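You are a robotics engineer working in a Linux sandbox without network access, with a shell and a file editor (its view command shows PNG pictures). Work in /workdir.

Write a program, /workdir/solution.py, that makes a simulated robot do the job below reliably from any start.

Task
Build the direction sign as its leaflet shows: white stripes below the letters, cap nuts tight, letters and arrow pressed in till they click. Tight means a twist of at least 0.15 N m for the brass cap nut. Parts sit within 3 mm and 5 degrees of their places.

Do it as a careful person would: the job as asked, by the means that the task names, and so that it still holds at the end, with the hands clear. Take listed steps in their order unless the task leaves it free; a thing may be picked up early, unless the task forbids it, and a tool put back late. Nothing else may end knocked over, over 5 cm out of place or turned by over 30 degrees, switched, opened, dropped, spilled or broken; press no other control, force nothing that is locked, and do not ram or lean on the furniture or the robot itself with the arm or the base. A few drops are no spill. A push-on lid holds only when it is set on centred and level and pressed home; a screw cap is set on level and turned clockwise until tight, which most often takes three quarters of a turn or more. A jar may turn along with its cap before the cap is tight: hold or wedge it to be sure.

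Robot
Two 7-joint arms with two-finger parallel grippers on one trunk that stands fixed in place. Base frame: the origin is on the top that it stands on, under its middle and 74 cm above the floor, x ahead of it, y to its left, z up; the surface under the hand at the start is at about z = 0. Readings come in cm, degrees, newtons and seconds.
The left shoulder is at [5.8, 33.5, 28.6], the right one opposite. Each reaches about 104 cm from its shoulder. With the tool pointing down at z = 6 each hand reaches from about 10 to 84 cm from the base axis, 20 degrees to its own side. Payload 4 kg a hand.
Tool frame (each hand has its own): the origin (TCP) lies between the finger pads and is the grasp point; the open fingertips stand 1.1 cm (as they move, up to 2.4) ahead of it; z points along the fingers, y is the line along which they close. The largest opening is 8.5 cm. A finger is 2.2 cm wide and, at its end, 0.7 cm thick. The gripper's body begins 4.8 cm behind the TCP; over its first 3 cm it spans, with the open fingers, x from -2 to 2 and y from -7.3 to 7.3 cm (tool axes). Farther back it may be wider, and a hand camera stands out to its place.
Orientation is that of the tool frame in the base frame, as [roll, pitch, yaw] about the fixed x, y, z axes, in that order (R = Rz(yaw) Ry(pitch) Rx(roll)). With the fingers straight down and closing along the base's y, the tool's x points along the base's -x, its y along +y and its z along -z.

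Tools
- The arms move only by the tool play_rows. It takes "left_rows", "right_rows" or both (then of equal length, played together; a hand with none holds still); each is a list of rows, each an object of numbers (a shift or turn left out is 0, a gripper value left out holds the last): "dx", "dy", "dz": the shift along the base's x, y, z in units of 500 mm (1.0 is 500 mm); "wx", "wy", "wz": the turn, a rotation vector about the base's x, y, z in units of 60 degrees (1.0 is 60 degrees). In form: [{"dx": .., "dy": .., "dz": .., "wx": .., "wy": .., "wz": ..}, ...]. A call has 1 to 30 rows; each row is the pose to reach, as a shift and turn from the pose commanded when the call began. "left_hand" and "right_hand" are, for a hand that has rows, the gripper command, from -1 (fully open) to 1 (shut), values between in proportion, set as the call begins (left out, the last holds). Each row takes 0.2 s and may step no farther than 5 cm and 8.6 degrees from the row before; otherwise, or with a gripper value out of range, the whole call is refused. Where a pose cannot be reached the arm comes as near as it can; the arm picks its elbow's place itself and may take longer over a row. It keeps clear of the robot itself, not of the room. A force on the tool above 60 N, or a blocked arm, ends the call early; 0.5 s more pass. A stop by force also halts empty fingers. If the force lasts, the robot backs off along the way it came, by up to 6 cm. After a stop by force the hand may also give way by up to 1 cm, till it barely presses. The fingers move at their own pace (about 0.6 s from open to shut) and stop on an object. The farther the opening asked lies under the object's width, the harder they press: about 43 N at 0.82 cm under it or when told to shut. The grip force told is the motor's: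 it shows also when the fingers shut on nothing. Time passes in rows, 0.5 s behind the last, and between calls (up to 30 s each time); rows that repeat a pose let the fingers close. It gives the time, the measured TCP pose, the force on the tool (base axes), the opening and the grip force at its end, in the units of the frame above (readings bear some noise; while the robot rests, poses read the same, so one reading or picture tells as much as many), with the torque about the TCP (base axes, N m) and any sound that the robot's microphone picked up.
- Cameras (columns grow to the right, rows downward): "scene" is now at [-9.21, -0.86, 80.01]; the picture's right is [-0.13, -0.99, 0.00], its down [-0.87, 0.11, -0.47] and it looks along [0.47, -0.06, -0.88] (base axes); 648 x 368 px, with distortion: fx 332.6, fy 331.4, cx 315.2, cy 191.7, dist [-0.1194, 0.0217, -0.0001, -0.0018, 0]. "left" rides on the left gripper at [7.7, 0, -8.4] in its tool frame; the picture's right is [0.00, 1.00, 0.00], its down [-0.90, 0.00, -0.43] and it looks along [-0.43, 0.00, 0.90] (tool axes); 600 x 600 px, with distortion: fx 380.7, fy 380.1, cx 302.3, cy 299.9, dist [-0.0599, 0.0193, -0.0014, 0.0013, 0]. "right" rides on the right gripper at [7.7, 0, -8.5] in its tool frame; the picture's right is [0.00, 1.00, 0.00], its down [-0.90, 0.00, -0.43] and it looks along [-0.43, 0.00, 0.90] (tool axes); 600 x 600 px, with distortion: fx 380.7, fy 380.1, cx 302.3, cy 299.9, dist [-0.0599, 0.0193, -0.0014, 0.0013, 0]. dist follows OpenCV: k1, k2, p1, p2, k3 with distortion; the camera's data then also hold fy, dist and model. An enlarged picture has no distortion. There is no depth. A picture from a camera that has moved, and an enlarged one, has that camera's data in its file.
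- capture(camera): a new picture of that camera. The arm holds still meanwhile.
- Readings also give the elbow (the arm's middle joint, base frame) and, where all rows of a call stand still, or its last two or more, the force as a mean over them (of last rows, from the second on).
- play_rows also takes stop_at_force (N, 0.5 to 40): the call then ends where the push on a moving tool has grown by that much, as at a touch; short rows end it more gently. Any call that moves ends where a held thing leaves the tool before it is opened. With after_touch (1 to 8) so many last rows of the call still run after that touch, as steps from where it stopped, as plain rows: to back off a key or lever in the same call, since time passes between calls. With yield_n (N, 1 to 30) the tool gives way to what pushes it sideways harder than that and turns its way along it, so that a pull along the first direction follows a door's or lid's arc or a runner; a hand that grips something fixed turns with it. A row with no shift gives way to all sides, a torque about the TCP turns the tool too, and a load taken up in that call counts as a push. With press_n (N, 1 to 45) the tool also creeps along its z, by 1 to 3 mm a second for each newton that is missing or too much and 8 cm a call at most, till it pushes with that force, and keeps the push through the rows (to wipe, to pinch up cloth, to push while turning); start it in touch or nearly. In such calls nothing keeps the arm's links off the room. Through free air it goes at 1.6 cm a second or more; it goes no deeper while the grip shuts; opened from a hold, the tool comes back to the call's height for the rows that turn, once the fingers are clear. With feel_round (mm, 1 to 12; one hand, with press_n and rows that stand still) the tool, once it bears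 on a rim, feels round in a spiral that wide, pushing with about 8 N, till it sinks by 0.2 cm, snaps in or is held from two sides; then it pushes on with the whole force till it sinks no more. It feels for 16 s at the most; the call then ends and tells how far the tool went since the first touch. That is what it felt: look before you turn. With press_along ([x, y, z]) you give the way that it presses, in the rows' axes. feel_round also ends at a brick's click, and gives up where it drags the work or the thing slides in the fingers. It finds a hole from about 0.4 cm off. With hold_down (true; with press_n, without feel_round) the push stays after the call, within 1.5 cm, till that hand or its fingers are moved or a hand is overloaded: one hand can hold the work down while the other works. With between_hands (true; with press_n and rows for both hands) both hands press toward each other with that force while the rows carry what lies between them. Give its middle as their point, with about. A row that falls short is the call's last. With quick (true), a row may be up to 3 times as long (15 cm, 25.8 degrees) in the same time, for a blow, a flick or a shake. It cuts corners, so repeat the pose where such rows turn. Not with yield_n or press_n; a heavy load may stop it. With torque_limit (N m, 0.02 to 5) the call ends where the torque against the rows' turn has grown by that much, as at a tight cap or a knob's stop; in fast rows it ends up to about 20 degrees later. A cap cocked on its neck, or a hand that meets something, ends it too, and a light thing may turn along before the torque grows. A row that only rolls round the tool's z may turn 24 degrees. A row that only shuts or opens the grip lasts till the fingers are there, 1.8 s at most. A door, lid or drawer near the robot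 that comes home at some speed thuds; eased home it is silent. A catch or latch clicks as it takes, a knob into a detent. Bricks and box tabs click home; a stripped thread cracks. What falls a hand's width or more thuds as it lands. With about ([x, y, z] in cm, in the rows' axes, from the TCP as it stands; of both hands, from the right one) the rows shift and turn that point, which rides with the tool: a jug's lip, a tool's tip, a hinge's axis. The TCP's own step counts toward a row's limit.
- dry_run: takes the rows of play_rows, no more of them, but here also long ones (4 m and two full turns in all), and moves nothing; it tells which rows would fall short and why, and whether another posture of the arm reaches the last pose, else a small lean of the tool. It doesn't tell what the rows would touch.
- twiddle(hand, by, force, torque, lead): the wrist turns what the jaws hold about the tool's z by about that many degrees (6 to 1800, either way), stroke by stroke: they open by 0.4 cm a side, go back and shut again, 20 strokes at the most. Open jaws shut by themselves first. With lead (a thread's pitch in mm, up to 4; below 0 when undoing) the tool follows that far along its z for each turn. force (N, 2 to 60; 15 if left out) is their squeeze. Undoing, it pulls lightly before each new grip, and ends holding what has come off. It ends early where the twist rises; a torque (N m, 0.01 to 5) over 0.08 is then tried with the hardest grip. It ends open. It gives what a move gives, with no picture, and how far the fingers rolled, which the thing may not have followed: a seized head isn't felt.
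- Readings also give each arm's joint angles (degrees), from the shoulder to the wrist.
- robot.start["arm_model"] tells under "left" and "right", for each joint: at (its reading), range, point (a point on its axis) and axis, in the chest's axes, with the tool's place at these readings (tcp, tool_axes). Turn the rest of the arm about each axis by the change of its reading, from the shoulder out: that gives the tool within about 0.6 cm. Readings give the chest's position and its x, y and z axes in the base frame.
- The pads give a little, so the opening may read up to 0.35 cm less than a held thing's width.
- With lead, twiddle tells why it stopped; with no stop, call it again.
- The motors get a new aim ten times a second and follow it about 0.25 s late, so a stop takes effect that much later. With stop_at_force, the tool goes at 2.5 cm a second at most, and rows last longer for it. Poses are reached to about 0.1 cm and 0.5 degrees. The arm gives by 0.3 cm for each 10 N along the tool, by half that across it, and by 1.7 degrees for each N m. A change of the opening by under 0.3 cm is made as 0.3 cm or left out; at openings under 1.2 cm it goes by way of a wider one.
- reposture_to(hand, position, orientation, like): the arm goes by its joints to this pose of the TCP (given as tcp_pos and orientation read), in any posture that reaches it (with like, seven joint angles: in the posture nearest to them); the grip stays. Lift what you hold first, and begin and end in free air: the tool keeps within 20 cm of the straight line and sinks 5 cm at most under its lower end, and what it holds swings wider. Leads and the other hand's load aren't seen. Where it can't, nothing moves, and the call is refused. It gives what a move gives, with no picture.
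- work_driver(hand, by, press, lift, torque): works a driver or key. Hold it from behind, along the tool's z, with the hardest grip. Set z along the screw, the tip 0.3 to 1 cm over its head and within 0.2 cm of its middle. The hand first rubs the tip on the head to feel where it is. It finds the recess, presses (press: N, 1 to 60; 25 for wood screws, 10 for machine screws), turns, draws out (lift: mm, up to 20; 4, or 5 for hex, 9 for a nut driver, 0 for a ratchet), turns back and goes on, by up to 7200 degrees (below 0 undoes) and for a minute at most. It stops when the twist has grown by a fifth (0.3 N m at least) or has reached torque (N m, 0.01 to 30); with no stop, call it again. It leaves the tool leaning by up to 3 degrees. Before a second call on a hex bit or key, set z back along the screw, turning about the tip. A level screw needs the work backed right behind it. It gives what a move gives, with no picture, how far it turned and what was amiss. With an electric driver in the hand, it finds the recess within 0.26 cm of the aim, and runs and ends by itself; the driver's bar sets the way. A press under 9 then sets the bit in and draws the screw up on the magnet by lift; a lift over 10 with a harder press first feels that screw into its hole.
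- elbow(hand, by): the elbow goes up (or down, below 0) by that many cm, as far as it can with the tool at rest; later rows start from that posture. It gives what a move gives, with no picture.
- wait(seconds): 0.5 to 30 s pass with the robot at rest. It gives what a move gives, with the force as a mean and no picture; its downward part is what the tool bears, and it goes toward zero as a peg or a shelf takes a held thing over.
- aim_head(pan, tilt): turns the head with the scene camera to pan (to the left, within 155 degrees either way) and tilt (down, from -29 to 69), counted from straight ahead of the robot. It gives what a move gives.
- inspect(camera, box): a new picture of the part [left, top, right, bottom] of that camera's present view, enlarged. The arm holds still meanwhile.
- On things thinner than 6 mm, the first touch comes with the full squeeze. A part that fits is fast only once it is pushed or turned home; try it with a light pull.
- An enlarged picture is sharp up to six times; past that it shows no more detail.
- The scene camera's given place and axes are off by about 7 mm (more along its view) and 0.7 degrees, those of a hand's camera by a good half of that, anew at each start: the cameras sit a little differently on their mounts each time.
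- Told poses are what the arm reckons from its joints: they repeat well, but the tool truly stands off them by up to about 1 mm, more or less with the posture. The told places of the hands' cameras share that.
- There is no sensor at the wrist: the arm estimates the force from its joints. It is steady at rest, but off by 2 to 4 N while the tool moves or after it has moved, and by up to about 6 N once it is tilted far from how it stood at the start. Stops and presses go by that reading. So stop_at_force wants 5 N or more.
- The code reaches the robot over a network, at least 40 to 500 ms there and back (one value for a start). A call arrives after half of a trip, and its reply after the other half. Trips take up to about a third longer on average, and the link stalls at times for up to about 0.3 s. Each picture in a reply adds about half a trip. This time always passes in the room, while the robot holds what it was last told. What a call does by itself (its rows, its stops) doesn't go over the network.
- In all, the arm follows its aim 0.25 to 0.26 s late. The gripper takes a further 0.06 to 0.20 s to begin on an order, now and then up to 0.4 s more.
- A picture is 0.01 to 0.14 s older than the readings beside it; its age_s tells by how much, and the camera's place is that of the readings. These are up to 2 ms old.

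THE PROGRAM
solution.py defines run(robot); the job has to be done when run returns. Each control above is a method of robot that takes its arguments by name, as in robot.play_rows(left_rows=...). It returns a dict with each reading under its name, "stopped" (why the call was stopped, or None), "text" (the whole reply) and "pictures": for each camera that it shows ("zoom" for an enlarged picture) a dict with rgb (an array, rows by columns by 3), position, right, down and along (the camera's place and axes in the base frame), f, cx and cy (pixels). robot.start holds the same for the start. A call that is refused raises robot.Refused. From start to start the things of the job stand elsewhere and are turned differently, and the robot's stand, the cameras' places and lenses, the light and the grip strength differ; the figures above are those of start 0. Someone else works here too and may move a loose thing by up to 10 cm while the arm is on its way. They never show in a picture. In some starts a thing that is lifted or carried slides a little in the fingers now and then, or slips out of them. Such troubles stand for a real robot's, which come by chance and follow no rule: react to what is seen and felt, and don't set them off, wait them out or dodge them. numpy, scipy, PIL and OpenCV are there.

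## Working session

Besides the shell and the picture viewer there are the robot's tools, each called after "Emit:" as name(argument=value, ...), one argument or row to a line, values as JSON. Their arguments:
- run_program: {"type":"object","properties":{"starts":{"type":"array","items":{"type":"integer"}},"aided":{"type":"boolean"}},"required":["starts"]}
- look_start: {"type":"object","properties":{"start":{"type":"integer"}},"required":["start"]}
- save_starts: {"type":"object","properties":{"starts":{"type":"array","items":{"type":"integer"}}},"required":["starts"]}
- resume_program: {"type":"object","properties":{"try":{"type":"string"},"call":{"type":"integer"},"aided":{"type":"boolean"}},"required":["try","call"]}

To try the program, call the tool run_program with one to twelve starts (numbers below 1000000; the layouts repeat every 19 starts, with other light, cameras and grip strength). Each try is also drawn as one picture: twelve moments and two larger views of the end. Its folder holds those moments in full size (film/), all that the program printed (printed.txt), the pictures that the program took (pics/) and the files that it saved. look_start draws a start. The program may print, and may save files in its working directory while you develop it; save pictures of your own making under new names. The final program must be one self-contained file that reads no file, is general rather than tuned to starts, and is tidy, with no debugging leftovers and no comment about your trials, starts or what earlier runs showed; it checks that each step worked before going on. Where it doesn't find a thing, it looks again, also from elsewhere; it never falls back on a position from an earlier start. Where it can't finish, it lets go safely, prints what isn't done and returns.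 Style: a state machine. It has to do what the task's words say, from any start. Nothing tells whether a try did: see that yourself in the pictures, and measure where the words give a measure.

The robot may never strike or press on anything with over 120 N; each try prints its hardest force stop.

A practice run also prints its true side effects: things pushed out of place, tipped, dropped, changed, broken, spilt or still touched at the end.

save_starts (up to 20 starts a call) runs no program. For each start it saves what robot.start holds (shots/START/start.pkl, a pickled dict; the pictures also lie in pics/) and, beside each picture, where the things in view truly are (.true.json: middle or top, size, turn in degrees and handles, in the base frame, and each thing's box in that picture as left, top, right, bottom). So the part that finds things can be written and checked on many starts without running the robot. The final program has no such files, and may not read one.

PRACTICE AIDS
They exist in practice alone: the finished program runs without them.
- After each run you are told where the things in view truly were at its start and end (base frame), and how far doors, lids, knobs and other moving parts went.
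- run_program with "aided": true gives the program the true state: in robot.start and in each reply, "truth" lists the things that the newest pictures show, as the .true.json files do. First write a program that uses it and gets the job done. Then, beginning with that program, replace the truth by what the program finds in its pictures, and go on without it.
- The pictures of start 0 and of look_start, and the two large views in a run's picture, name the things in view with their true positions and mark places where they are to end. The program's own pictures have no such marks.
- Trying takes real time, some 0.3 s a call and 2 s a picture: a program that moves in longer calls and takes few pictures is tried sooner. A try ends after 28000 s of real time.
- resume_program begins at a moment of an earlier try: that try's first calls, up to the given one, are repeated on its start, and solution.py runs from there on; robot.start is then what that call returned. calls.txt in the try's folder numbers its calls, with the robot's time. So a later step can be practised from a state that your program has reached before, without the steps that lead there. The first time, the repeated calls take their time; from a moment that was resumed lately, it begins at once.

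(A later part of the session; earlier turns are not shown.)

```bash
cd /workdir; cat dev/L; cat dev/V; ls runs | tail -12; ls runs | grep ^025
```

```text
#!/bin/bash
# L run from to [pattern]
awk -v a=$2 -v b=$3 '{ if (match($0,/^\[[0-9]+/)) c=substr($0,2,RLENGTH-1)+0; else if ($0 ~ /^  +\[/) next; if (c>=a && c<=b) print }' /workdir/runs/$1/log.txt | grep -E "${4:-.}" | sed 's/  */ /g' | cut -c1-${W:-170}
#!/usr/bin/env python3
# V run name... : montage of debug pictures
import sys,cv2,numpy as np,glob,os
sys.path.insert(0,'/workdir/dev'); from mont import mont
ims,ls=[],[]; run=None
for a in sys.argv[1:]:
    if 'start' in a: run=a; continue
    for f in sorted(glob.glob(f'/workdir/runs/{run}/d{a.zfill(4) if a.isdigit() else a}*.jpg')): ims.append(cv2.imread(f)[:,:,::-1]); ls.append(run[4:]+' '+os.path.basename(f)[1:-4])
mont(ims,'/workdir/view/a.png',cols=int(os.environ.get('C',min(3,len(ims)))),size=int(os.environ.get('S',500)),labels=ls)
024_start28
024_start31
024_start32
024_start34
024_start35
025_start39
025_start40
025_start42
025_start44
025_start47
025_start48
025_start53
025_start39
025_start40
025_start42
025_start44
025_start47
025_start48
025_start53
```

```bash
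cd /workdir; W=200 dev/L 025_start53 300 460 'STATE|state|plan |TROUBLE|seen|refined|DROP|drop|studied|sweep' | head -70
```

```text
[305 655s] studied nut [ 36.8 -19.4 2.4] [ 36.84 -19.49 2.49] 46 120 0.67 [66, 62, 30, 29, 24, -160]
[305 655s] plan nut [ 36.8 -19.5 2.5] left by way of [25.5 -4. 1.5] 120 cost 3.8 grasp 2.19 118 -0.55 0.35 0.86
[307 665s] seen left ('nut', [36.7, -19.5, 3.4], 0.45)
[317 692s] studied nut [ 36.8 -19.4 2.5] [ 36.85 -19.51 2.51] 17 121 0.62 [-6, -8, -8, -13, -14, -17]
[317 692s] plan nut [ 36.9 -19.5 2.5] left by way of [25.5 -4. 1.5] 121 cost 3.5 grasp 2.19 118 -0.55 0.35 0.86
[319 704s] refined nut [ 36.867 -19.513 2.405] [-0.09 -0.05 0.04 -0.13 0.61 -0. ] [0.88 0.9 ] [ -84. -73. -124. -110. -87. -83. -47. -46. -84. -86. -73. -74. -63. -128. 30.] 0 14 tilt 121
[331 732s] plan nut [26.1 -4. 1.4] left by way of [25.5 -4.1 1. ] 61 cost 3.4 grasp 2.19 90 0.0 0.65 1.0
[334 738s] seen left ('nut', [27.6, -3.6, 0.6], 0.86)
[334 738s] plan nut [27.6 -3.6 0.6] right final [34.1 -9.7 3.6] 0 cost 0.2 grasp 2.19 0 0.0 0.45 0.83
[340 761s] refined nut [27.555 -3.616 0.621] [ 0.01 0.03 1.21 -175.07 -41.79 -0.01] [0.97 0.95] [ 35. -152. -129. -108. -96. -85. -83. -102. -106. -92. -117. -115. -114. 65. 47.] 0 14 tilt 180
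[340 761s] plan nut [27.6 -3.6 0.6] left by way of [25.5 -4.3 1.1] 90 cost 7.9 grasp 2.19 -135 0.28 -0.15 0.29
[346 782s] refined nut [27.571 -3.659 0.765] [ 0.01 -0.05 -0.14 -0.05 -0.36 -0. ] [0.92 0.97] [ 10. -146. -94. -109. -103. -90. -92. -146. -141. -116. -97. -85. -106. 16. 30.] 0 14 tilt 180
[358 805s] plan nut [26. -4. 1.1] left by way of [25.6 -3.6 1. ] 61 cost 1.9 grasp 2.19 62 0.0 0.5 0.98
[361 818s] seen left ('nut', [25.9, -4.0, 1.1], 0.55)
[361 818s] plan nut [25.9 -4. 1.1] left by way of [25.6 -3.6 1. ] 61 cost 1.9 grasp 2.19 62 0.0 0.5 0.98
[363 828s] refined nut [25.891 -3.975 1.081] [-0.04 0.01 0.03 0.01 2.23 0. ] [0.93 0.91] [ -62. 11. 13. 11. -87. -73. -105. -13. -14. -12. -102. -70. -84. -116. 45.] 0 14 tilt 88
[373 849s] plan nut [26. -4. 1.3] left by way of [25.6 -3.6 1. ] 61 cost 1.1 grasp 2.19 62 0.0 0.9 1.0
[376 862s] seen left ('nut', [26.3, -4.2, 1.1], 0.42)
[386 881s] studied nut [26.4 -4.2 1.4] [26.28 -4.19 1.11] -122 87 0.59 [-12, -17, -19, -23, -68, -70]
[386 881s] plan nut [26.3 -4.2 1.1] left by way of [25.5 -3.9 1. ] 61 cost 1.8 grasp 2.19 62 0.0 0.55 0.99
[388 898s] refined nut [26.316 -4.193 1.103] [-0.01 -0.02 0.03 0.32 0.37 0. ] [0.94 0.92] [ -57. -90. -91. -92. -92. -9. -8. -106. -100. -93. -83. 11. 9. -90. 48.] 0 14 tilt 87
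[398 918s] plan nut [26. -4. 1.3] left by way of [25.5 -3.9 1. ] 61 cost 1.1 grasp 2.19 62 0.0 0.9 1.0
[402 940s] seen left ('nut', [26.3, -4.1, 1.1], 0.44)
[412 957s] studied nut [26.4 -4.1 1.4] [26.38 -4.12 1.1 ] -103 87 0.54 [-31, -39, -43, -53, -91, -142]
[412 957s] plan nut [26.4 -4.1 1.1] right by way of [25.6 -4.4 1. ] 61 cost 1.8 grasp 2.19 62 0.0 0.55 0.99
[416 981s] refined nut [26.375 -4.13 1.026] [-0.07 0.01 -0.01 0.4 0.22 0. ] [0.9 0.94] [ -39. 18. -70. -78. -83. -91. -10. -25. -99. -102. -64. -68. 16. -88. 43.] 0 14 tilt 86
[426 1001s] plan nut [26. -4. 1.2] left by way of [25.6 -4.4 1. ] 61 cost 1.1 grasp 2.19 62 0.0 0.9 1.0
[431 1023s] seen left ('nut', [26.2, -3.6, 1.1], 0.42)
[442 1052s] studied nut [26.2 -3.5 1.5] [26.18 -3.6 1.11] 152 91 0.64 [31, 25, 17, -43, -45, -52]
[442 1052s] plan nut [26.2 -3.6 1.1] right by way of [25.5 -4.1 1. ] 61 cost 1.9 grasp 2.19 62 0.0 0.5 0.98
[446 1078s] refined nut [26.17 -3.57 1.033] [-0.08 -0.03 0.02 0.05 0.39 -0. ] [0.94 0.94] [-44. -77. 23. 23. -66. -71. -86. -96. 8. 6. -87. -72. -75. -79. 34.] 0 14 tilt 90
[456 1098s] plan nut [26. -4. 1.2] left by way of [25.5 -4.1 1. ] 61 cost 1.1 grasp 2.19 62 0.0 0.9 1.0
```

```bash
cd /workdir; W=200 dev/L 025_start47 300 900 'plan |TROUBLE|seen|refined|DROP|drop|studied|sweep|gripped' | head -80
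```

```text
[362 857s] plan nut [ 25.3 -32.3 0.6] left final [ 38.3 -26.1 3.6] 1 cost 0.2 grasp 2.19 0 0.0 0.45 0.83
[364 861s] seen left ('nut', [25.2, -32.2, 0.6], 0.9)
[364 861s] plan nut [ 25.2 -32.2 0.6] left final [ 38.3 -26.1 3.6] 1 cost 0.2 grasp 2.19 0 0.0 0.45 0.83
[366 866s] refined nut [ 25.243 -32.191 0.651] [ 0.03 -0.01 0.07 -0.01 -0.51 0. ] [0.98 0.96] [ 73. -67. -37. -26. -39. -51. -37. -88. -68. -50. -53. -50. -45. 49. 85.] 0 14 tilt 1
[369 874s] gripped 2.16 44.1 [-0.4 -0.6 1.8] [-0.005 0.049 -0.006 0.074 -0.218 0.153]
[435 1047s] plan nut [ 43.6 -57.3 0.6] right final [39. -1.7 3.7] 0 cost 0.4 grasp 2.19 0 0.0 0.45 0.83
[439 1061s] seen right ('nut', [43.4, -57.1, 0.6], 0.96)
[439 1061s] plan nut [ 43.4 -57.1 0.6] right final [39. -1.7 3.7] 0 cost 0.4 grasp 2.19 0 0.0 0.45 0.83
[442 1066s] refined nut [ 43.438 -57.177 0.538] [ 0.02 -0.03 -0.05 -0.59 -0.52 -0. ] [1. 0.89] [ 42. -48. -69. -57. -55. -59. -50. -56. -69. -57. -61. -47. -44. 9. 56.] 0 14 tilt 1
[445 1074s] gripped 2.16 44.0 [ 1.6 0.7 -1.1] [-0.003 0.009 -0.049 -0.063 0.071 -0.106]
[508 1234s] plan nut [20.9 -5.3 1.1] left by way of [29.6 5.7 1. ] 61 cost 6.5 grasp 2.19 -90 -0.28 -0.25 0.25
[513 1252s] seen left ('T', [19.6, -3.5, 1.2], 0.7) ('nut', [20.6, -5.0, 1.1], 0.54)
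[524 1274s] studied nut [20.9 -4.9 1.2] [20.69 -4.92 1.1 ] 90 86 0.71 [73, 72, 70, 25, 25, 21]
[524 1274s] == sweep nut left cpu 113
[524 1274s] TROUBLE the nut can be neither taken nor pushed from where it lies [20.6 -9.2 19.6] 3.0
[537 1291s] seen scene ('C', [37.4, 7.2, 1.3], 0.63) ('I', [56.2, 30.0, 0.6], 0.81)
[537 1291s] seen scene ('E', [24.6, 30.1, 1.3], 0.83) ('arrow', [33.4, 15.2, 2.0], 0.85) ('X', [20.4, 7.8, 1.4], 0.73) ('T', [19.5, -3.5, 1.2], 0.77) ('nut', [20.6, -5.0, 1.1], 0.36)
[537 1291s] seen scene
[537 1291s] seen scene
[537 1291s] seen scene
[537 1291s] seen scene
[537 1291s] seen scene
[537 1291s] seen scene
[537 1291s] seen scene
[537 1291s] plan nut [20.6 -5. 1.1] left by way of [30.4 6.4 1. ] 61 cost 6.5 grasp 2.19 90 0.0 -0.2 0.25
[540 1330s] seen left ('T', [19.6, -3.4, 1.2], 0.7) ('nut', [20.6, -4.9, 1.1], 0.68)
[540 1330s] plan nut [20.6 -4.9 1.1] left by way of [30.4 6.4 1. ] 61 cost 6.5 grasp 2.19 90 0.0 -0.2 0.25
[542 1336s] refined nut [20.676 -4.952 1.143] [ 0.07 0.02 -0.04 1.35 -1.31 0. ] [0.96 0.97] [-12. -50. -32. 22. -27. -42. -23. -77. -23. -65. -34. -54. -39. 11. -32. -40. -27. -68. -35. -55. -33. -45.
[545 1345s] gripped 0.0 35.5 [-1.5 -0.5 -2.5] [-0.055 -0.025 -0.039 0.063 -0.017 0.033]
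[545 1345s] TROUBLE the fingers missed the nut [21. -6.2 3.4] 0.0
[546 1347s] plan nut [20.7 -5. 1.1] left by way of [30.4 6.4 1. ] 61 cost 5.5 grasp 2.19 -90 0.0 -0.15 0.38
[549 1353s] seen left ('T', [17.6, -2.1, 1.2], 0.67) ('nut', [19.7, -2.7, 1.1], 0.48)
[560 1374s] studied nut [19.7 -2.6 1.3] [19.65 -2.61 1.09] 43 86 0.71 [79, 75, 75, 54, 53, 53]
[560 1374s] == sweep nut left cpu 158
[560 1374s] TROUBLE the nut can be neither taken nor pushed from where it lies [19.8 -6.9 19.6] 0.0
[562 1388s] seen left ('T', [17.6, -2.1, 1.2], 0.77) ('nut', [19.6, -2.6, 1.1], 0.71)
[573 1421s] studied nut [19.7 -2.6 1.3] [19.64 -2.62 1.07] 91 86 0.74 [105, 105, 101, 60, 58, 57]
[573 1421s] == sweep nut left cpu 171
[573 1421s] TROUBLE the nut can be neither taken nor pushed from where it lies [23.7 -2.5 19.6] 0.0
[586 1436s] seen scene ('C', [37.4, 7.2, 1.3], 0.63) ('I', [56.2, 30.0, 0.6], 0.82)
[586 1436s] seen scene ('E', [24.6, 30.1, 1.3], 0.84) ('arrow', [33.4, 15.2, 2.0], 0.85) ('X', [20.4, 7.8, 1.4], 0.72) ('T', [17.5, -2.0, 1.2], 0.79) ('nut', [19.6, -2.7, 1.1], 0.57)
[586 1436s] seen scene
[586 1436s] seen scene
[586 1436s] seen scene
[586 1436s] seen scene
[586 1436s] seen scene
[586 1436s] seen scene
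[586 1436s] seen scene
[586 1436s] plan nut [19.6 -2.7 1.1] left by way of [29.9 5.5 1. ] 61 cost 7.7 grasp 2.19 -90 -0.28 -0.2 0.25
[589 1477s] seen left ('T', [17.5, -2.1, 1.2], 0.77) ('nut', [19.6, -2.7, 1.1], 0.65)
[589 1477s] plan nut [19.6 -2.7 1.1] left by way of [29.9 5.5 1. ] 61 cost 7.8 grasp 2.19 -90 -0.28 -0.2 0.25
[591 1486s] refined nut [19.638 -2.684 1.069] [ 0.01 -0.06 0.01 -0.64 -1.57 -0. ] [0.95 0.88] [-16. -54. -36. -66. -39. 10. 9. -29. -37. -32. -53. -18. -61. -49. 1. 2. -26. -46. -28. -46. -55. -75. 29
[594 1495s] gripped 0.36 29.0 [-0.5 0.2 10.1] [-0.192 -0.226 -0.663 -0.077 -0.074 0.52 ]
[594 1495s] TROUBLE the fingers missed the nut [21.1 -3. 4.1] 0.36
[599 1503s] seen left ('T', [16.0, -2.0, 1.2], 0.59) ('nut', [17.8, -2.5, 1.1], 0.54)
[609 1533s] studied nut [17.8 -2.3 1.4] [17.78 -2.47 1.06] 49 90 0.7 [75, 73, 24, 22, -165, -173]
[609 1533s] == sweep nut left cpu 216
[609 1533s] TROUBLE the nut can be neither taken nor pushed from where it lies [13.6 -2.6 19.6] 1.2
[611 1548s] seen left ('T', [16.0, -2.0, 1.2], 0.53) ('nut', [17.8, -2.4, 1.1], 0.77)
[620 1568s] studied nut [17.8 -2.4 1.3] [17.77 -2.46 1.11] 59 89 0.67 [58, 58, 57, 9, 8, -147]
[620 1568s] plan nut [17.8 -2.5 1.1] right by way of [30.3 5.6 1. ] 61 cost 6.5 grasp 2.19 90 0.0 -0.2 0.25
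[624 1591s] refined nut [17.88 -2.517 1.047] [-0.03 0.05 -0.12 -0.34 -0.64 -0. ] [0.92 0.96] [-34. -67. -43. -21. -46. 48. 49. -77. -64. -39. -42. 23. 25. -67. 64.] 0 14 tilt 90
[627 1599s] gripped 0.0 33.7 [ 3.1 2.7 13.8] [-0.058 0.054 -0.741 0.098 -0.237 -0.306]
[627 1599s] TROUBLE the fingers missed the nut [18.8 -1.2 4. ] 0.0
[642 1606s] seen scene ('C', [37.4, 7.2, 1.3], 0.63) ('I', [56.2, 30.0, 0.6], 0.82)
[642 1606s] seen scene ('E', [24.6, 30.1, 1.3], 0.84) ('arrow', [33.4, 15.2, 2.0], 0.85) ('X', [20.4, 7.8, 1.4], 0.73) ('T', [15.9, -2.1, 1.2], 0.78) ('nut', [17.5, -2.7, 1.1], 0.44)
[642 1606s] seen scene
[642 1606s] seen scene
[642 1606s] seen scene
[642 1606s] seen scene
[642 1606s] seen scene
[642 1606s] seen scene
[642 1606s] seen scene
[645 1638s] seen right ('T', [16.1, -2.1, 1.2], 0.62) ('nut', [17.7, -2.7, 1.1], 0.66)
[645 1638s] == sweep nut right cpu 255
[645 1638s] TROUBLE the nut can be neither taken nor pushed from where it lies [18. 3.6 14. ] 0.0
[647 1646s] seen right ('T', [16.1, -2.1, 1.2], 0.6) ('nut', [17.7, -2.7, 1.1], 0.7)
[655 1662s] studied nut [17.8 -2.6 1.5] [17.72 -2.71 1.01] 49 90 0.67 [48, 45, 44, -12, -14, -29]
[655 1662s] == sweep nut right cpu 269
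[655 1662s] TROUBLE the nut can be neither taken nor pushed from where it lies [22.2 -3.2 18.1] 0.0
```

```bash
cd /workdir; W=220 dev/L 025_start47 0 512 'nut.*2[01]\.[0-9], -[45]|truth|SPOT' | head; cat dev/q34.py; cat dev/q36.py; cat src/40_shapes.py | sed -n 95,200p; C=3 dev/V 025_start47 542 591 624
```

```text
[267 597s] seen left ('nut', [20.8, -5.3, 1.1], 0.44)
[280 635s] seen left ('T', [19.6, -3.5, 1.2], 0.85) ('nut', [20.8, -5.3, 1.1], 0.68)
from rt import *
import sys
# q34 run call... : the last picture before each call with the bench drawn in; truth near the part
r=Run(sys.argv[1]); ims=[]; ls=[]
for a in sys.argv[2:]:
    c=max(k for k in r.files if k<=int(a)); job=r.job(min([s for s in r.states if s>=c] or [c])); p=r.pic(job,c)
    ims.append(lines(p,[(q.shape,q.frame) for q in job.bench.loose])); ls.append(str(c))
    if job.part:
        print(c,job.state,job.part.kind,fmt(job.part.frame),'mid',job.part.middle.round(2),round(job.part.worth,2))
        for k in range(c,0,-1):
            if 'truth' in r.replies[k][2]:
                for t in r.replies[k][2]['truth']:
                    if 'centre' in t and np.linalg.norm(np.array(t['centre'])-job.part.middle)<9: print('    ',t['name'],t['centre'],t.get('yaw'),t.get('tilt'))
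                break
mont(ims,'../view/a.png',cols=int(os.environ.get('C',min(3,len(ims)))),size=int(os.environ.get('S',500)),labels=ls)
from rt import *
import sys
# why is there no grasp?
r=Run(sys.argv[1]); job=r.job(int(sys.argv[2])); P=job.planner(); part=job.part
print(job.state,part.kind,fmt(part.frame),[(q.kind,q.middle.round(1),round(q.worth,2)) for q in job.bench.loose if np.linalg.norm(q.middle-part.middle)<9])
print('board',fmt(job.bench.fixtures[0].frame),'plate',fmt(job.bench.plate.frame))
starts=equivalents(part.kind,part.frame)
for k,pinch in enumerate(PINCHES[part.kind]):
    for angle in pinch.angles:
        for frame,tilt,depths,key in P.options(starts,pinch,angle):
            g=max((Grasp(pinch,angle,o,d,0) for o,d in depths.items()),key=lambda g:g.quality)
            out=[]
            for hand in HANDS:
                for fl in (0,1):
                    t=frame@g.tool@spin(z=180*fl); sp=hand_spheres(g.width+FINGER_PLAY)
                    out.append('span' if job.body.arms[hand].span(t) is None else 'gap' if (P.gap(apply(t,sp[:,:3]))-sp[:,3]).min()<.2 else round(P.hand_fits(hand,t,g.width+FINGER_PLAY,0)[1],1))
            print(k,angle,'tilt',round(tilt),(frame@g.tool)[:3,2].round(2),'depth',round(g.depth,2),'q',round(g.quality,2),out)

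    def __init__(self, *prisms):
        self.prisms = prisms
        self.edges = np.concatenate([prism.edges for prism in prisms])
        self.corners = np.concatenate([np.c_[prism.outline, np.full(len(prism.outline), height)]
                                       for prism in prisms for height in (prism.bottom, prism.top)])
        self.outline, self.top = prisms[0].outline, prisms[0].top
        self.low, self.high = self.corners.min(axis=0), self.corners.max(axis=0)
        self.middle = np.array([0, 0, (prisms[0].bottom + self.top) / 2])
        self.radius = np.linalg.norm(self.corners - self.middle, axis=1).max()

    def filling(self):
        """Points evenly spread through the shape."""
        axes = [np.arange(low + 0.03, high, 0.11) for low, high in zip(self.low, self.high)]
        points = np.stack(np.meshgrid(*axes), axis=-1).reshape(-1, 3)
        return points[self.gap(points) < 0.01]

    def skin(self):
        return self.filling[self.gap(self.filling) > -0.13]

    def gap(self, points):
        return np.min([prism.gap(points) for prism in self.prisms], axis=0)

    def hides(self, points, eye, grow=0.0):
        return np.any([prism.hides(points, eye, grow) for prism in self.prisms], axis=0)

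    def edges_seen_from(self, eye):
        """Points on the edges that show from a place, and the edges' directions."""
        rays = unit(eye - self.edges[:, :3])
        one, other = (np.sum(rays * self.edges[:, k:k + 3], axis=1) for k in (6, 9))
        edges = self.edges[np.where(self.edges[:, 12] > 0, np.maximum(one, other) > 0.1, one * other < 0)]
        edges = edges[~self.hides(edges[:, :3], eye)]
        return edges[:, :3], edges[:, 3:6]


PLATE_TOP, STUD_TOP, BARREL_HEIGHT, SLAT_THICKNESS = 1.2, 4.3, 1.8, 0.6
LETTER_THICKNESS, PIN_LENGTH, BOARD_TOP, REST_TOP, PLATE_ROUNDING = 1.2, 0.8, 1.4, 1.6, 0.12
NUT_WIDTH, NUT_TURNS, NUT_PITCH = 2.19, 6, 0.1
STUD_ALONG, ROW_ACROSS = 12.2, {"green": 4.5, "blue": -4.5}
STUDS = [(along, across) for across in ROW_ACROSS.values() for along in (-STUD_ALONG, STUD_ALONG)]

# For each letter: its slat, its place along the slat, its two pins and its outline.
LETTERS = {
    "E": ("green", -5.6, [(-1.05, 1.5), (0.8, -1.65)],
          mirrored([(-1.5, -2.1), (1.5, -2.1), (1.5, -1.2), (-0.6, -1.2), (-0.6, -0.45), (1.2, -0.45)], "x")),
    "X": ("green", -1.3, [(-0.82, -1.5), (0.82, 1.5)],
          mirrored([(0, -1.0), (0.6, -2.1), (1.7, -2.1), (0.55, 0), (1.7, 2.1), (0.6, 2.1), (0, 1.0)], "y")),
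    "I": ("green", 2.1, [(0, -1.4), (0, 1.4)], rectangle(1.2, 4.2)),
    "T": ("green", 5.4, [(-1.0, 1.65), (0, -1.5)],
          mirrored([(0.45, -2.1), (0.45, 1.2), (1.6, 1.2), (1.6, 2.1)], "y")),
    "W": ("blue", -5.2, [(-1.95, 1.5), (1.1, -1.4)],
          mirrored([(0, 0.4), (0.6, -2.1), (1.6, -2.1), (2.6, 2.1), (1.6, 2.1), (1.1, -0.1), (0.5, 2.1)], "y")),
    "C": ("blue", 0.1, [(-1.15, -0.6), (0.9, 1.65)],
          mirrored([(-1.6, -1.3), (-0.8, -2.1), (1.6, -2.1), (1.6, -1.2), (-0.4, -1.2), (-0.7, -0.9)], "x")),
    "arrow": ("blue", 5.7, [(-1.8, 0), (1.3, 0)],
              mirrored([(-2.6, -0.6), (0.2, -0.6), (0.2, -1.9), (2.6, 0)], "x")),
}
STRIPE = rectangle(21, 0.35, (0, -2.55))
BOARD_HOLES = [(-11.3, 4.02), (-10.33, -2.87), (-8.12, -4.87), (-3.23, -5.18), (1.62, -4.78), (4.76, -2.94), (-8.15, 4.98),
               (-4.76, 4.88), (-3.23, -2.08), (-1.74, 3.18), (1.86, 2.9), (8.38, 4.0), (11.2, 4.0), (4.72, 5.93)]


def slat_shape(colour):
    marks = [circle(0.35, (along, 0), 16) for along in (-STUD_ALONG, STUD_ALONG)] + [STRIPE]
    marks += [circle(0.235, (place + x, y), 12) for slat, place, pins, _ in LETTERS.values() if slat == colour for x, y in pins]
    return Shape(Prism(rectangle(28, 5.8), 0, SLAT_THICKNESS, 0.4, marks))


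def pin_prisms(centre):
    return (Prism(circle(0.2, centre, 20), -0.56, 0, 0.08, ends=(False, False)),
            Prism(circle(0.15, centre, 20), -0.7, -0.64, 0.03, ends=(False, False)),
            Prism(circle(0.09, centre, 14), -PIN_LENGTH, -0.77, ends=(True, False)))


def letter_shape(pins, outline):
    return Shape(Prism(outline, 0, LETTER_THICKNESS), *(prism for pin in pins for prism in pin_prisms(pin)))


def stud_prisms(centre):
    return (Prism(circle(0.3, centre, 20), PLATE_TOP, STUD_TOP - 0.15, 0.1),
            Prism(circle(0.2, centre, 12), STUD_TOP - 0.05, STUD_TOP, ends=(False, True)))


SHAPES = {name: letter_shape(pins, outline) for name, (_, _, pins, outline) in LETTERS.items()}
SHAPES.update(
    green=slat_shape("green"), blue=slat_shape("blue"),
    barrel=Shape(Prism(circle(0.95, corners=48), 0, BARREL_HEIGHT, marks=[circle(0.35, corners=24)]),
                 Prism(circle(0.35, corners=24), 0, 0.02, ends=(True, False))),
    nut=Shape(Prism(circle(NUT_WIDTH / 2, corners=40), 0, 1.17), Prism(circle(0.33, corners=28), 0, 0.02, ends=(True, False)),
              Prism(circle(0.3, corners=16), 1.1, 1.4, ends=(False, False))),
    stripe=Shape(Prism(STRIPE, SLAT_THICKNESS - 0.1, SLAT_THICKNESS, 1.0)),
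    rest=Shape(Prism(rectangle(20, 1.6), 0, 0.4, 1.0), *(Prism(rectangle(1.8, 4.4, (x, 0)), 0, REST_TOP, 1.0) for x in (-10, 10))),
    finger=Shape(Prism(rectangle(FINGER_WIDTH, 0.85, (0, 0.425)), -4.0, 0, 1.0),
                 Prism(rectangle(1.8, 0.8, (0, 1.2)), -4.0, -0.6, 1.0),
                 Prism(rectangle(3.0, 3.0, (0, 1.9)), -8.0, -3.3, 1.0),
                 Prism(rectangle(3.0, 3.2, (0, 5.0)), -8.0, -4.3, 1.0)),
    palm=Shape(Prism(rectangle(4.6, 12), -9.0, -4.6, 1.0)),
    leaflet=Shape(Prism([(0, 0), (16, 0), LEAFLET_TOP], -LEAFLET_WIDTH / 2, LEAFLET_WIDTH / 2, 1.0)),
    stud=Shape(*stud_prisms((0, 0))),
    board=Shape(Prism(rectangle(27, 16), 0, BOARD_TOP, 0.6, [circle(0.34, hole, 12) for hole in BOARD_HOLES])),
    plate=Shape(Prism(rectangle(31, 18), 0, PLATE_TOP - PLATE_ROUNDING, 0.6), *(prism for stud in STUDS for prism in stud_prisms(stud))))
```

View /workdir/view/a.png

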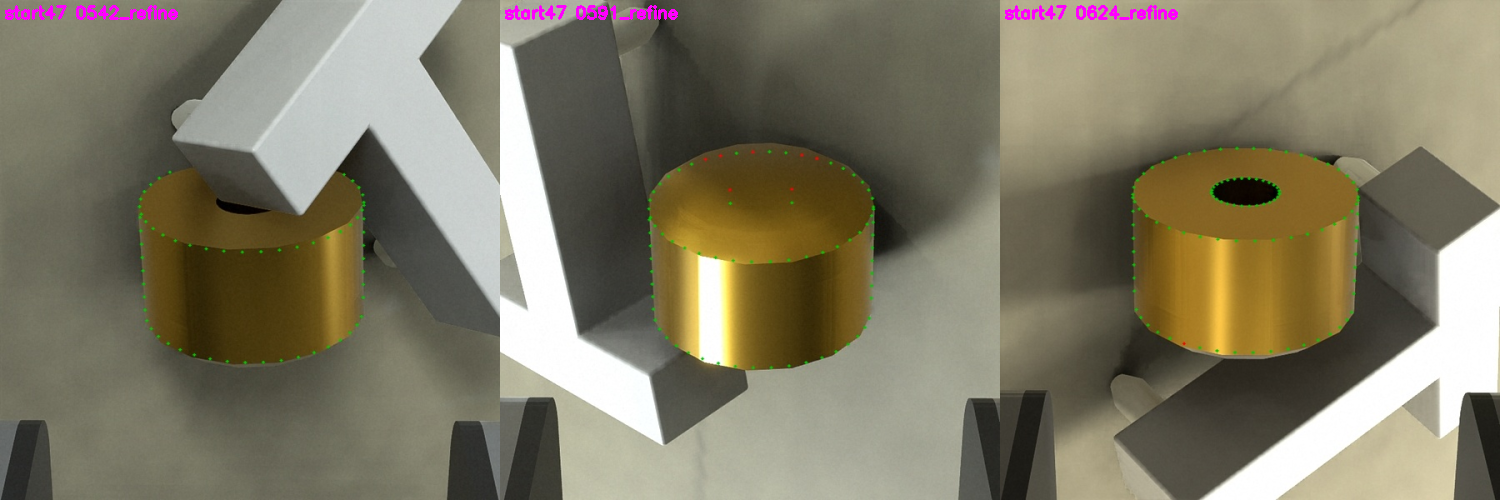

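```bash
cd /workdir/dev; cat rt.py; cat q41.py; cat q23.py; cat ed.py
```

```text
from t import *
import sol, glob, os
class Run:
    def __init__(s,name):
        s.dir='/workdir/runs/'+name
        s.calls=[l.split() for l in open(s.dir+'/calls.txt')]
        pc=[int(c[0]) for c in s.calls if c[-1] in('capture','inspect')]
        fs=[f for f in sorted(glob.glob(s.dir+'/pics/*.png'),key=lambda f:int(os.path.basename(f).split('_')[0])) if not os.path.basename(f).startswith('000')]
        s.replies={}
        if os.path.exists(s.dir+'/replies.pkl'):
            with open(s.dir+'/replies.pkl','rb') as f:
                while True:
                    try: c,n,k,r=pickle.load(f); s.replies[c]=(n,k,r)
                    except EOFError: break
            pc=[c for c,(n,k,r) in s.replies.items() if n in('capture','inspect')]
            fs=fs[-len(pc):]
        s.files=dict(zip(pc,fs))
        s.states=sorted(int(os.path.basename(f)[1:5]) for f in glob.glob(s.dir+'/s*.pkz'))
    def job(s,call):
        c=max(x for x in s.states if x<=call)
        job,name,_=debug_load(f'{s.dir}/s{c:04d}.pkz',Replay(s,c)); job.state=name; job.call=c
        if s.dir.split('/')[-1]<'020' and job.bench.fixtures: job.bench.fixtures[0].frame=shift(0.5)@job.bench.fixtures[0].frame
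        if s.dir.split('/')[-1]<'023' and job.bench.fixtures: job.eyes.set_board(job.bench.fixtures[0].frame)
        return job
    def data(s,call):
        f=s.files[call]
        if s.replies: d=dict(next(iter(s.replies[call][2]['pictures'].values())))
        else: d=json.load(open(f[:-4]+'.json'))
        d['rgb']=cv2.imread(f)[:,:,::-1]; return d
    def reading(s,call):
        return next(s.replies[c][2] for c in range(call,0,-1) if 'clock' in s.replies.get(c,(0,0,{}))[2] and 'left_tcp_pos' in s.replies[c][2])
    def pic(s,job,call,cam=None):
        b=job.body
        if s.replies: cam=s.replies[call][1]['camera']; b.reading=s.reading(call)
        p=Picture(b.cameras[cam],s.data(call))
        if cam in HANDS: p.levers=b.arms[cam].levers(b.posture(cam)); b.tools[cam]=b.arm_error(cam)@p.told@inverse(p.camera.mount)
        return b.covered(p)
class Replay:
    class Refused(Exception): pass
    def __init__(s,run,call): s.run,s.at=run,call
    def __getattr__(s,name):
        def g(**k):
            s.at+=1; n,k0,r=s.run.replies[s.at]; assert n==name,(s.at,n,name); sol.DEBUG_STATE['calls']=s.at
            if n in('capture','inspect'): r=dict(r,pictures={next(iter(r['pictures'])):s.run.data(s.at)})
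            return r
        return g
from rt import *
import sys
sol.DEBUG_LEVEL=0
def chain(j,p):
    out=[]; t0=time.time(); b=j.body
    for k in range(6):
        j.bench.loose=[q for q in j.bench.loose if q is p or q.worth>=.4]
        pl=Planner(b,j.bench,p,np.zeros((0,3)))
        try:
            tr,final=pl.plan([j.bench.plate.frame@s for s in j.bench.free_seats(p.kind)],p.kind=='nut',0.57*(p.kind=='I'))
            if tr is None:
                h,path=pl.sweep(); out.append(f"sweep {(path[-1]-path[1])[:2,3].round()} lean {angle_between(path[1][:3,2],-UP):.0f}"); p.frame=shift(*(path[-1]-path[1])[:2,3]*0.9)@p.frame
                continue
        except Trouble as e: out.append('!!'+str(e)); break
        out.append(f"{'F' if final else round(angle_between(tr.goal[:3,2],UP))}@{tr.goal[:2,3].round()}:w{tr.grasp.width}a{tr.grasp.angle}q{tr.grasp.quality:.2f}")
        if final: break
        p.frame=tr.goal
        if 20<angle_between(p.frame[:3,2],UP)<35: p.frame=shift(*p.middle[:2])@LYING[p.kind][0][0]
    return out,round(time.time()-t0)
for a in sys.argv[1:]:
    if 'start' in a: r=Run(a); nm=a; continue
    j=r.job(int(a)); p=j.part
    if p is None or p not in j.bench.loose:
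        c=max(s for s in r.states if s<j.call); p0=r.job(c).part; p=min(j.bench.of_kind(p0.kind),key=lambda q:distance(q.frame,p0.frame))
    if p.kind in ROW_ACROSS: p.frame[2,3]=max(p.frame[2,3],0)
    print(nm,a,j.state,p.kind,p.middle.round(1),round(angle_between(p.frame[:3,2],UP)),[(q.kind,q.middle.round(1),round(q.worth,2)) for q in j.bench.loose if q is not p and np.linalg.norm(q.middle-p.middle)<7]); print('   ',*chain(j,p),flush=True)
from rt import *
import sys
sol.DEBUG_LEVEL=0
rng=np.random.default_rng(1)
r=Run('021_start13'); j=r.job(783); b=j.body
def chain(p):
    out=[]; t0=time.time()
    for k in range(5):
        pl=Planner(b,j.bench,p,np.zeros((0,3)))
        try:
            tr,final=pl.plan([j.bench.plate.frame@s for s in seats(p.kind)][:1],p.kind=='nut',0.57*(p.kind=='I'))
            if tr is None:
                h,path=pl.sweep(); out.append(f"sweep {(path[-1]-path[1])[:2,3].round()} lean {angle_between(path[1][:3,2],-UP):.0f}"); p.frame=shift(*(path[-1]-path[1])[:2,3]*0.9)@p.frame
                if p.frame[2,2]<0.5 and k>0: break
                continue
        except Trouble as e: out.append('!!'+str(e)); break
        out.append(f"{'F' if final else round(angle_between(tr.goal[:3,2],UP))}:w{tr.grasp.width}a{tr.grasp.angle}q{tr.grasp.quality:.2f}")
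        if final: break
        p.frame=tr.goal
        if 20<angle_between(p.frame[:3,2],UP)<35: p.frame=shift(*p.middle[:2])@LYING[p.kind][0][0]
    return out,round(time.time()-t0)
if sys.argv[1]=='C0': print(chain(j.bench.of_kind('C')[0]))
else:
  j.bench.loose=[]; built=list(j.bench.built)
  for kind in sys.argv[1:]:
    j.bench.built=[p for p in built if ORDER.index(p.kind)<ORDER.index(kind)]
    for w in LYING[kind][2]:
        p=Part(kind,shift(rng.uniform(16,20),rng.uniform(-22,-18))@spin(z=rng.uniform(0,360))@w); j.bench.loose=[p]
        print(kind,round(angle_between(w[:3,2],UP)),w[2,:2].round(1),*chain(p),flush=True)
def sub(path, old, new, count=1):
    path='/workdir/src/'+path; s=open(path).read(); assert old in s, (path, old); open(path,'w').write(s.replace(old,new,count))
def between(path, a, b, new):
    "replace from a up to (not including) b"
    path='/workdir/src/'+path; s=open(path).read(); i=s.index(a); j=s.index(b,i+1) if b else len(s); open(path,'w').write(s[:i]+new+s[j:])
```

```bash
cd /workdir; cat src/30_body.py
```

```text
# ---------------------------------------------------------------- the room

LEAFLET_WIDTH, LEAFLET_TOP = 42.0, (13.9, 26.2)        # its top edge is so far behind and above its foot
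TRAVEL_FLOOR = 5.4          # fingertips and loads travel above this height, clear of studs and nuts
DRAWN_IN = np.array([0, 8, 0, 118, 0, 54, 0.0])        # a posture with the hand close to the shoulder
ARM_GIVE = 0.037            # cm for each newton along the tool


class Trouble(Exception):
    """A step did not work."""


class NoWay(Trouble):
    """The arm has not moved, as it finds no way to where it should go."""


class Room:
    """What the arms have to keep away from, as far as it has been seen."""

    def __init__(self):
        self.table = None       # lowest and highest x and y; walls stand at the far and the right edge
        self.leaflet = None     # frame in the middle of its foot, x pointing away from the reader

    def on_table(self, points, margin=0.0):
        low, high = self.table
        return ((points[..., :2] > low + margin) & (points[..., :2] < high - margin)).all(axis=-1)

    def gap(self, points):
        """Distance of points from the walls and the leaflet, less a margin."""
        gaps = np.full(points.shape[:-1], 100.0)
        if self.table is not None:
            low, high = self.table
            gaps = np.minimum(high[0] - points[..., 0], points[..., 1] - low[1]) - 2.0
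        if self.leaflet is not None:
            x, y, z = np.moveaxis(apply(inverse(self.leaflet), points), -1, 0)
            sine, cosine = unit(LEAFLET_TOP)
            front = np.maximum(z * sine - x * cosine, z - LEAFLET_TOP[1] - 1)
            beside = np.abs(y) - LEAFLET_WIDTH / 2
            outside = np.hypot(np.maximum(front, 0), np.maximum(beside, 0))
            gaps = np.minimum(gaps, outside + np.minimum(np.maximum(front, beside), 0) - 0.8)
        return gaps


# ---------------------------------------------------------------- moving

def sphere_gaps(centres, radii, others):
    spans = np.linalg.norm(centres[:, :, None] - others[..., None, :, :3], axis=-1)
    return (spans - radii[:, None] - others[..., None, :, 3]).min(axis=(1, 2))


def subdivide(start, poses, step=4.8):
    """Poses from start through the given ones, no farther apart than a row may be."""
    rows = []
    for target in poses:
        offset, twist = target[:3, 3] - start[:3, 3], turn_vector(target[:3, :3] @ start[:3, :3].T)
        count = max(1, math.ceil(max(np.linalg.norm(offset) / step, np.linalg.norm(twist) / 8.3)))
        rows += [pose(start[:3, 3] + offset * k / count, turn(twist * k / count) @ start[:3, :3])
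                 for k in range(1, count + 1)]
        start = target
    return rows


class Body:
    """The robot: its readings, safe movements and pictures. One arm works while the other is parked."""

    def __init__(self, robot):
        self.robot = robot
        self.reading = robot.start
        self.tools = {hand: tool_pose(robot.start, hand) for hand in HANDS}
        self.aims = dict(self.tools)        # the commanded poses, which rows refer to
        self.arms = {hand: Arm(hand, robot.start) for hand in HANDS}
        self.room = Room()
        self.parked = set()
        self.clicks = 0
        self.random = np.random.default_rng(0)
        self.cameras = {name: Camera(name, robot.start) for name in ("scene",) + HANDS}

    def tool(self, hand):
        return self.tools[hand]

    def posture(self, hand):
        return np.array(self.reading[hand + "_joint angles"])

    def opening(self, hand):
        return self.reading[hand + "_gripper_width"]

    def force(self, hand):
        return np.array(self.reading[hand + "_force"])

    def arm_error(self, hand):
        return self.cameras[hand].arm_error(self.arms[hand].levers(self.posture(hand)))

    def call(self, control, **arguments):
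        try:
            self.reading = getattr(self.robot, control)(**arguments)
        except self.robot.Refused as refusal:
            raise NoWay(f"{control} was refused: {refusal}")
        self.tools = {hand: self.arm_error(hand) @ tool_pose(self.reading, hand) for hand in HANDS}
        self.clicks += any(sound in str(self.reading.get("heard")) for sound in ("snap", "click"))
        if "hand" in arguments:
            self.aims[arguments["hand"]] = self.tools[arguments["hand"]]
        return self.reading

    def aim_head(self, pan, tilt):
        if np.abs(np.subtract(self.reading["head pan, tilt"], (pan, tilt))).max() > 0.5:
            self.call("aim_head", pan=pan, tilt=tilt)

    def parking(self, hand):
        return np.array([0, -25, 0, 75, 0, 108, np.clip(self.posture(hand)[6], -130, 130)], float)

    def clearance(self, hand, postures, floor=None, other_parked=True, opening=None):
        """For each posture, the room left to the table, the furniture and the robot itself."""
        arm = self.arms[hand]
        other = HANDS[hand == "left"]
        opening = self.opening(hand) if opening is None else opening
        centres, radii = arm.spheres(postures, opening)
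        tools = arm.chain(postures)[2]
        others, other_radii = self.arms[other].spheres(
            self.parking(other) if other_parked and other not in self.parked else self.posture(other))
        robot = np.concatenate([MAST_SPHERES, self.arms[other].foot_spheres, np.c_[others[0], other_radii]])
        upper_arm = np.concatenate([centres[:, :4], np.broadcast_to(radii[:4, None], (len(centres), 4, 1))], axis=2)
        links, hand_end = len(LINK_SPHERES), len(radii) - len(arm.load)
        gaps = [(self.room.gap(centres) - radii)[:, 1:].min(axis=1),
                *(self.room.gap(apply_each(tools, (0, side * (opening / 2 + 0.4), finger_reach(opening)))) - 0.5 for side in (-1, 1)),
                (centres[:, :hand_end, 2] - radii[:hand_end]).min(axis=1),
                (centres[:, 1:links, 2] - radii[1:links]).min(axis=1) - TRAVEL_FLOOR,
                sphere_gaps(centres[:, 1:], radii[1:], robot) - 1.0,
                sphere_gaps(centres[:, links - 2:], radii[links - 2:], arm.foot_spheres) - 1.0,
                sphere_gaps(centres[:, links - 1:], radii[links - 1:], upper_arm) - 1.0]
        if floor is not None:
            tips = apply_each(tools, (0, 0, 2.5))[:, 2]
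            gaps += [tips - floor, (centres[:, links:, 2] - np.minimum(radii[links:], 1.5)).min(axis=1) - floor]
        return np.min(gaps, axis=0)

    def postures(self, hand, poses, floor=None, opening=None):
        """The postures at the first pose from which the hand gets to all of them, with their costs, the best first."""
        arm = self.arms[hand]
        postures, swivels = arm.postures_for(poses[0])
        costs, reached = np.abs(swivels) / 25, np.ones(len(postures), bool)
        later = postures
        for target in poses:
            if not reached.any():
                return []
            later, there = arm.settle(later, target)
            clearance, room = self.clearance(hand, later, floor, opening=opening), arm.limit_room(later)
            floor = None
            reached &= there & (clearance > 0) & (room > 2)
            strain = np.maximum(12 - room, 0) / 4 + np.maximum(20 - later[:, 5], 0) / 10
            costs += (strain + np.maximum(1.5 - clearance, 0) / 2) / len(poses)
        return [(postures[k], costs[k]) for k in np.argsort(costs) if reached[k]]

    def reach(self, hand, poses, floor=None, opening=None):
        return next(iter(self.postures(hand, poses, floor, opening)), (None, math.inf))

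    def play(self, hand, poses, opening=None, **options):
        """Plays tool poses as rows; returns why it stopped early, if it did."""
        for first in range(0, len(poses), 30):
            start, error, rows = self.aims[hand], self.arm_error(hand), []
            for target in poses[first:first + 30]:
                offset = (target[:3, 3] - start[:3, 3]) / 50
                twist = turn_vector(target[:3, :3] @ start[:3, :3].T) / 60
                rows.append(dict(zip(("dx", "dy", "dz", "wx", "wy", "wz"), map(float, (*offset, *twist)))))
            if opening is not None:
                options[hand + "_hand"] = float(np.clip(1 - 2 * opening / FULL_OPENING, -1, 1))
            stopped = self.call("play_rows", **{hand + "_rows": rows}, **options)["stopped"]
            target = self.arm_error(hand) @ inverse(error) @ target
            lag = twist_between(target, self.tool(hand))
            if "press_n" in options:
                self.aims[hand] = pose(-ARM_GIVE * self.force(hand)[2] * UP) @ self.tool(hand)
            elif stopped or np.linalg.norm(lag[:3]) > 2.5:
                self.aims[hand] = self.tool(hand)
            else:
                self.aims[hand] = twisted(target, 0.3 * lag)
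            if stopped:
                return stopped
        return None

    def grip(self, hand, opening, rows=3):
        self.play(hand, [self.aims[hand]] * rows, opening)
        return self.opening(hand)

    def rest(self, hand):
        self.play(hand, [self.aims[hand]] * 2)

    def line(self, hand, *poses, step=4.0, opening=None, **options):
        """Moves straight through the poses; returns why it stopped early, if it did."""
        return self.play(hand, subdivide(self.aims[hand], poses, step), opening, **options)

    def move(self, hand, *poses, step=4.0, opening=None):
        """Moves straight through the poses, which have to be reached."""
        stopped = self.line(hand, *poses, step=step, opening=opening)
        if not stopped and distance(self.tool(hand), poses[-1]) > 0.4:
            self.aims[hand] = self.tool(hand)
            stopped = self.line(hand, poses[-1], step=step)
        if stopped or distance(self.tool(hand), poses[-1]) > 0.6:
            raise Trouble(f"the {hand} hand fell short of its pose: {stopped or 'out of reach'}")

    def trim(self, hand, target, within=0.04):
        """Takes out what is left sideways between the tool and a pose that it has nearly reached."""
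        for _ in range(4):
            left = (target - self.tool(hand))[:2, 3]
            DEBUG("trim", left.round(3), level=2)
            if np.linalg.norm(left) < within:
                break
            self.play(hand, [shift(*0.6 * left) @ self.aims[hand]] * 2)
            self.aims[hand] = target

    def can_follow(self, hand, poses, floor=None):
        postures = self.arms[hand].follow(self.posture(hand), subdivide(self.tool(hand), poses))
        return postures is not None and postures[:, 5].min() > 0 and self.clearance(hand, postures, floor, False).min() > 0

    def reposture(self, hand, posture, splits=3):
        """Goes to a posture by the joints; in shorter steps, if the robot refuses the whole one."""
        target = self.arms[hand].chain(posture)[2][0]
        angles = Rotation.from_matrix(target[:3, :3]).as_euler("xyz", degrees=True)
        try:
            reply = self.call("reposture_to", hand=hand, position=target[:3, 3].tolist(),
                              orientation=angles.tolist(), like=posture.tolist())
        except NoWay:
            DEBUG("refused", splits, self.posture(hand).round(), posture.round())
            if not splits:
                raise
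            self.reposture(hand, (self.posture(hand) + posture) / 2, splits - 1)
            return self.reposture(hand, posture, splits - 1)
        if reply["stopped"]:
            raise Trouble(f"the {hand} arm was stopped: {reply['stopped']}")

    @staticmethod
    def between(first, second, step=3.0):
        return np.linspace(first, second, 2 + int(np.abs(second - first).max() / step))

    def joint_path(self, hand, goal):
        """Postures to pass on a clear way to the goal posture."""
        start = self.posture(hand)
        least = min(0.0, *(self.clearance(hand, np.array([start, goal]), TRAVEL_FLOOR, False) - 0.1))

        def clear(first, second):
            return self.clearance(hand, self.between(first, second), TRAVEL_FLOOR, False).min() > least

        if clear(start, goal):
            return [goal]
        raised = np.array([0, -8, 0, -4, 0, 12, 0.0])
        own = np.array([1, 0, 0, 0, 0, 0, 1])
        vias = [(start + goal) / 2 + k * raised for k in (0.5, 1, 2)]
        for end in (start, goal, (start + goal) / 2):
            vias += [end + k * raised for k in (0.5, 1.5)] + [own * end + DRAWN_IN + k * raised for k in (0, 1.5)]
        for _ in range(60):
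            middle = start + (goal - start) * self.random.uniform(size=7)
            vias.append(middle + self.random.uniform(0, 2.5) * raised + self.random.normal(size=7) * (20, 6, 15, 8, 10, 6, 25))
        vias = np.array(vias)
        vias = vias[(self.arms[hand].limit_room(vias) > 3) & (self.clearance(hand, vias, TRAVEL_FLOOR, False) > 0.5)]
        lengths = np.linalg.norm(vias - start, axis=1) + np.linalg.norm(vias - goal, axis=1)
        leaving, arriving = [], []
        for via in vias[np.argsort(lengths)]:
            leaves, arrives = clear(start, via), clear(via, goal)
            if leaves and arrives:
                return [via, goal]
            leaving += [via] * bool(leaves)
            arriving += [via] * bool(arrives)
        for first in leaving[:8]:
            for second in arriving[:8]:
                if clear(first, second):
                    return [first, second, goal]
        raise NoWay(f"there is no clear way for the {hand} arm")

    def go_to_posture(self, hand, goal, opening=None):
        """Follows a clear joint path: by rows where the arm keeps to it by itself, else by its joints."""
        arm = self.arms[hand]
        for via in self.joint_path(hand, goal):
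            tools = arm.chain(self.between(self.posture(hand), via, 0.5))[2]
            poses = [self.tool(hand)]
            for tool, ahead in zip(tools, tools[1:]):
                if distance(poses[-1], ahead) > 4.7 or np.linalg.norm(turn_vector(inverse(poses[-1]) @ ahead)) > 8.2:
                    poses.append(tool)
            start, *poses = poses + [tools[-1]]
            planned = self.clearance(hand, self.between(self.posture(hand), via), None, False).min()
            postures = arm.follow(self.posture(hand), poses)
            if (postures is not None and arm.limit_room(postures).min() > min(8, arm.limit_room(self.posture(hand)))
                    and (np.abs(postures[-1] - via) < (35, 35, 35, 35, 60, 35, 60)).all() and postures[:, 5].min() > 0
                    and self.clearance(hand, postures, None, False).min() > min(planned - 0.2, 3.0)):
                stopped = self.line(hand, *poses, step=4.8, opening=opening)
                DEBUG("rows", hand, len(poses), "want", via.round(), "pred", postures[-1].round(), "got", self.posture(hand).round(), level=2)
                if stopped:
                    passed = np.argmin([distance(tool, self.tool(hand)) for tool in poses])
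                    self.line(hand, *([start] + poses)[passed::-1][:2])
                    raise Trouble(f"the {hand} arm was stopped: {stopped}")
                if distance(self.tool(hand), poses[-1]) < 0.5:
                    continue
            DEBUG("reposture", hand, self.posture(hand).round(), via.round())
            self.reposture(hand, via)

    def raised(self, hand, tool):
        """The lowest pose straight above this one at which the hand and its load may travel."""
        spheres = np.concatenate([hand_spheres(self.opening(hand)), self.arms[hand].load, [(0, 0, 2.5, 0)]])
        lowest = (apply(tool, spheres[:, :3])[:, 2] - np.minimum(spheres[:, 3], 1.5)).min()
        return tool if lowest > TRAVEL_FLOOR else shift(z=TRAVEL_FLOOR + 0.5 - lowest) @ tool

    def rise(self, hand):
        above = self.raised(hand, self.tool(hand))
        if distance(above, self.tool(hand)) > 0.1:
            self.move(hand, above, step=2.5)

    def park(self, hand):
        if hand not in self.parked:
            self.rise(hand)
            try:
                self.go_to_posture(hand, self.parking(hand))
            except NoWay:
                self.go_to_posture(hand, self.posture(hand) * (1, 0, 0, 0, 0, 0, 1) + DRAWN_IN)
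                self.go_to_posture(hand, self.parking(hand))
            self.parked.add(hand)

    def travel(self, hand, target, then=(), opening=None):
        """Goes to a pose in free air, in a posture from which the poses in `then` can be reached."""
        self.park(HANDS[hand == "left"])
        self.parked.discard(hand)
        self.rise(hand)
        if opening is not None and opening < self.opening(hand) - 1:
            self.grip(hand, opening, 1)
        above = self.raised(hand, target)
        poses = [above, target, *then]
        near = distance(self.tool(hand), above) < 15
        if not (near and self.can_follow(hand, poses) and self.can_follow(hand, [above], TRAVEL_FLOOR - 0.5)):
            self.take_up_posture(hand, poses, opening)
        self.move(hand, above, target, opening=opening)

    def take_up_posture(self, hand, poses, opening):
        """Goes to the first of the poses in one of the postures that reach them all."""
        for posture, _ in self.postures(hand, poses)[:4]:
            with contextlib.suppress(NoWay):
                self.go_to_posture(hand, posture, opening)
                if not self.can_follow(hand, poses):
                    self.reposture(hand, posture)
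                return
        raise NoWay(f"the {hand} hand cannot get to its pose")

    def picture(self, name, box=None):
        """A picture, or an enlarged part of it, with what the robot and the leaflet cover in it."""
        if box is None:
            data = self.robot.capture(camera=name)["pictures"][name]
        else:
            data = self.robot.inspect(camera=name, box=[int(v) for v in box])["pictures"]["zoom"]
        picture = Picture(self.cameras[name], data)
        if name in HANDS:
            picture.levers = self.arms[name].levers(self.posture(name))
            self.tools[name] = self.arm_error(name) @ picture.told @ inverse(picture.camera.mount)
        return self.covered(picture)

    def foreseen(self, hand, tool, posture):
        """A stand-in for the picture that a hand camera would take with the other arm parked."""
        picture = copy.copy(self.cameras[hand].first)
        picture.told = tool @ self.cameras[hand].mount
        other = HANDS[hand == "left"]
        return self.covered(picture, {hand: posture, other: self.parking(other)}, tool)

    def covered(self, picture, postures=None, tool=None):
        picture.cover, spheres = [], [MAST_SPHERES[MAST_SPHERES[:, 2] < 70]]
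        for hand, arm in self.arms.items():
            posture = postures[hand] if postures else self.posture(hand)
            spheres += [arm.foot_spheres, arm.outline_spheres(posture, hand != picture.camera.name)]
        picture.spheres = np.concatenate(spheres)
        if self.room.leaflet is not None:
            picture.cover.append((SHAPES["leaflet"], self.room.leaflet @ spin(x=90)))
        if picture.camera.name in HANDS:
            tool = self.tool(picture.camera.name) if tool is None else tool
            opening = self.opening(picture.camera.name)
            picture.cover += [(SHAPES["finger"], tool @ spin(z=side) @ shift(0, opening / 2, finger_reach(opening)))
                              for side in (0, 180)] + [(SHAPES["palm"], tool)]
        return picture

    def view_of(self, hand, point, radius):
        """An enlarged picture of the ball round a point, from where the hand camera is."""
        return self.picture(hand, self.cameras[hand].box_round(self.tool(hand), point, radius))

    def viewpoint(self, hand, point, away, yaw, tilt=0.0):
        """The tool pose from which the hand camera has a point clear of the fingers, so far away."""
        tool = pointing_down((0, 0, 0), yaw, tilt)
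        return pose(point - apply(self.cameras[hand].on(tool), away * unit((0, -0.2, 1)))) @ tool
```

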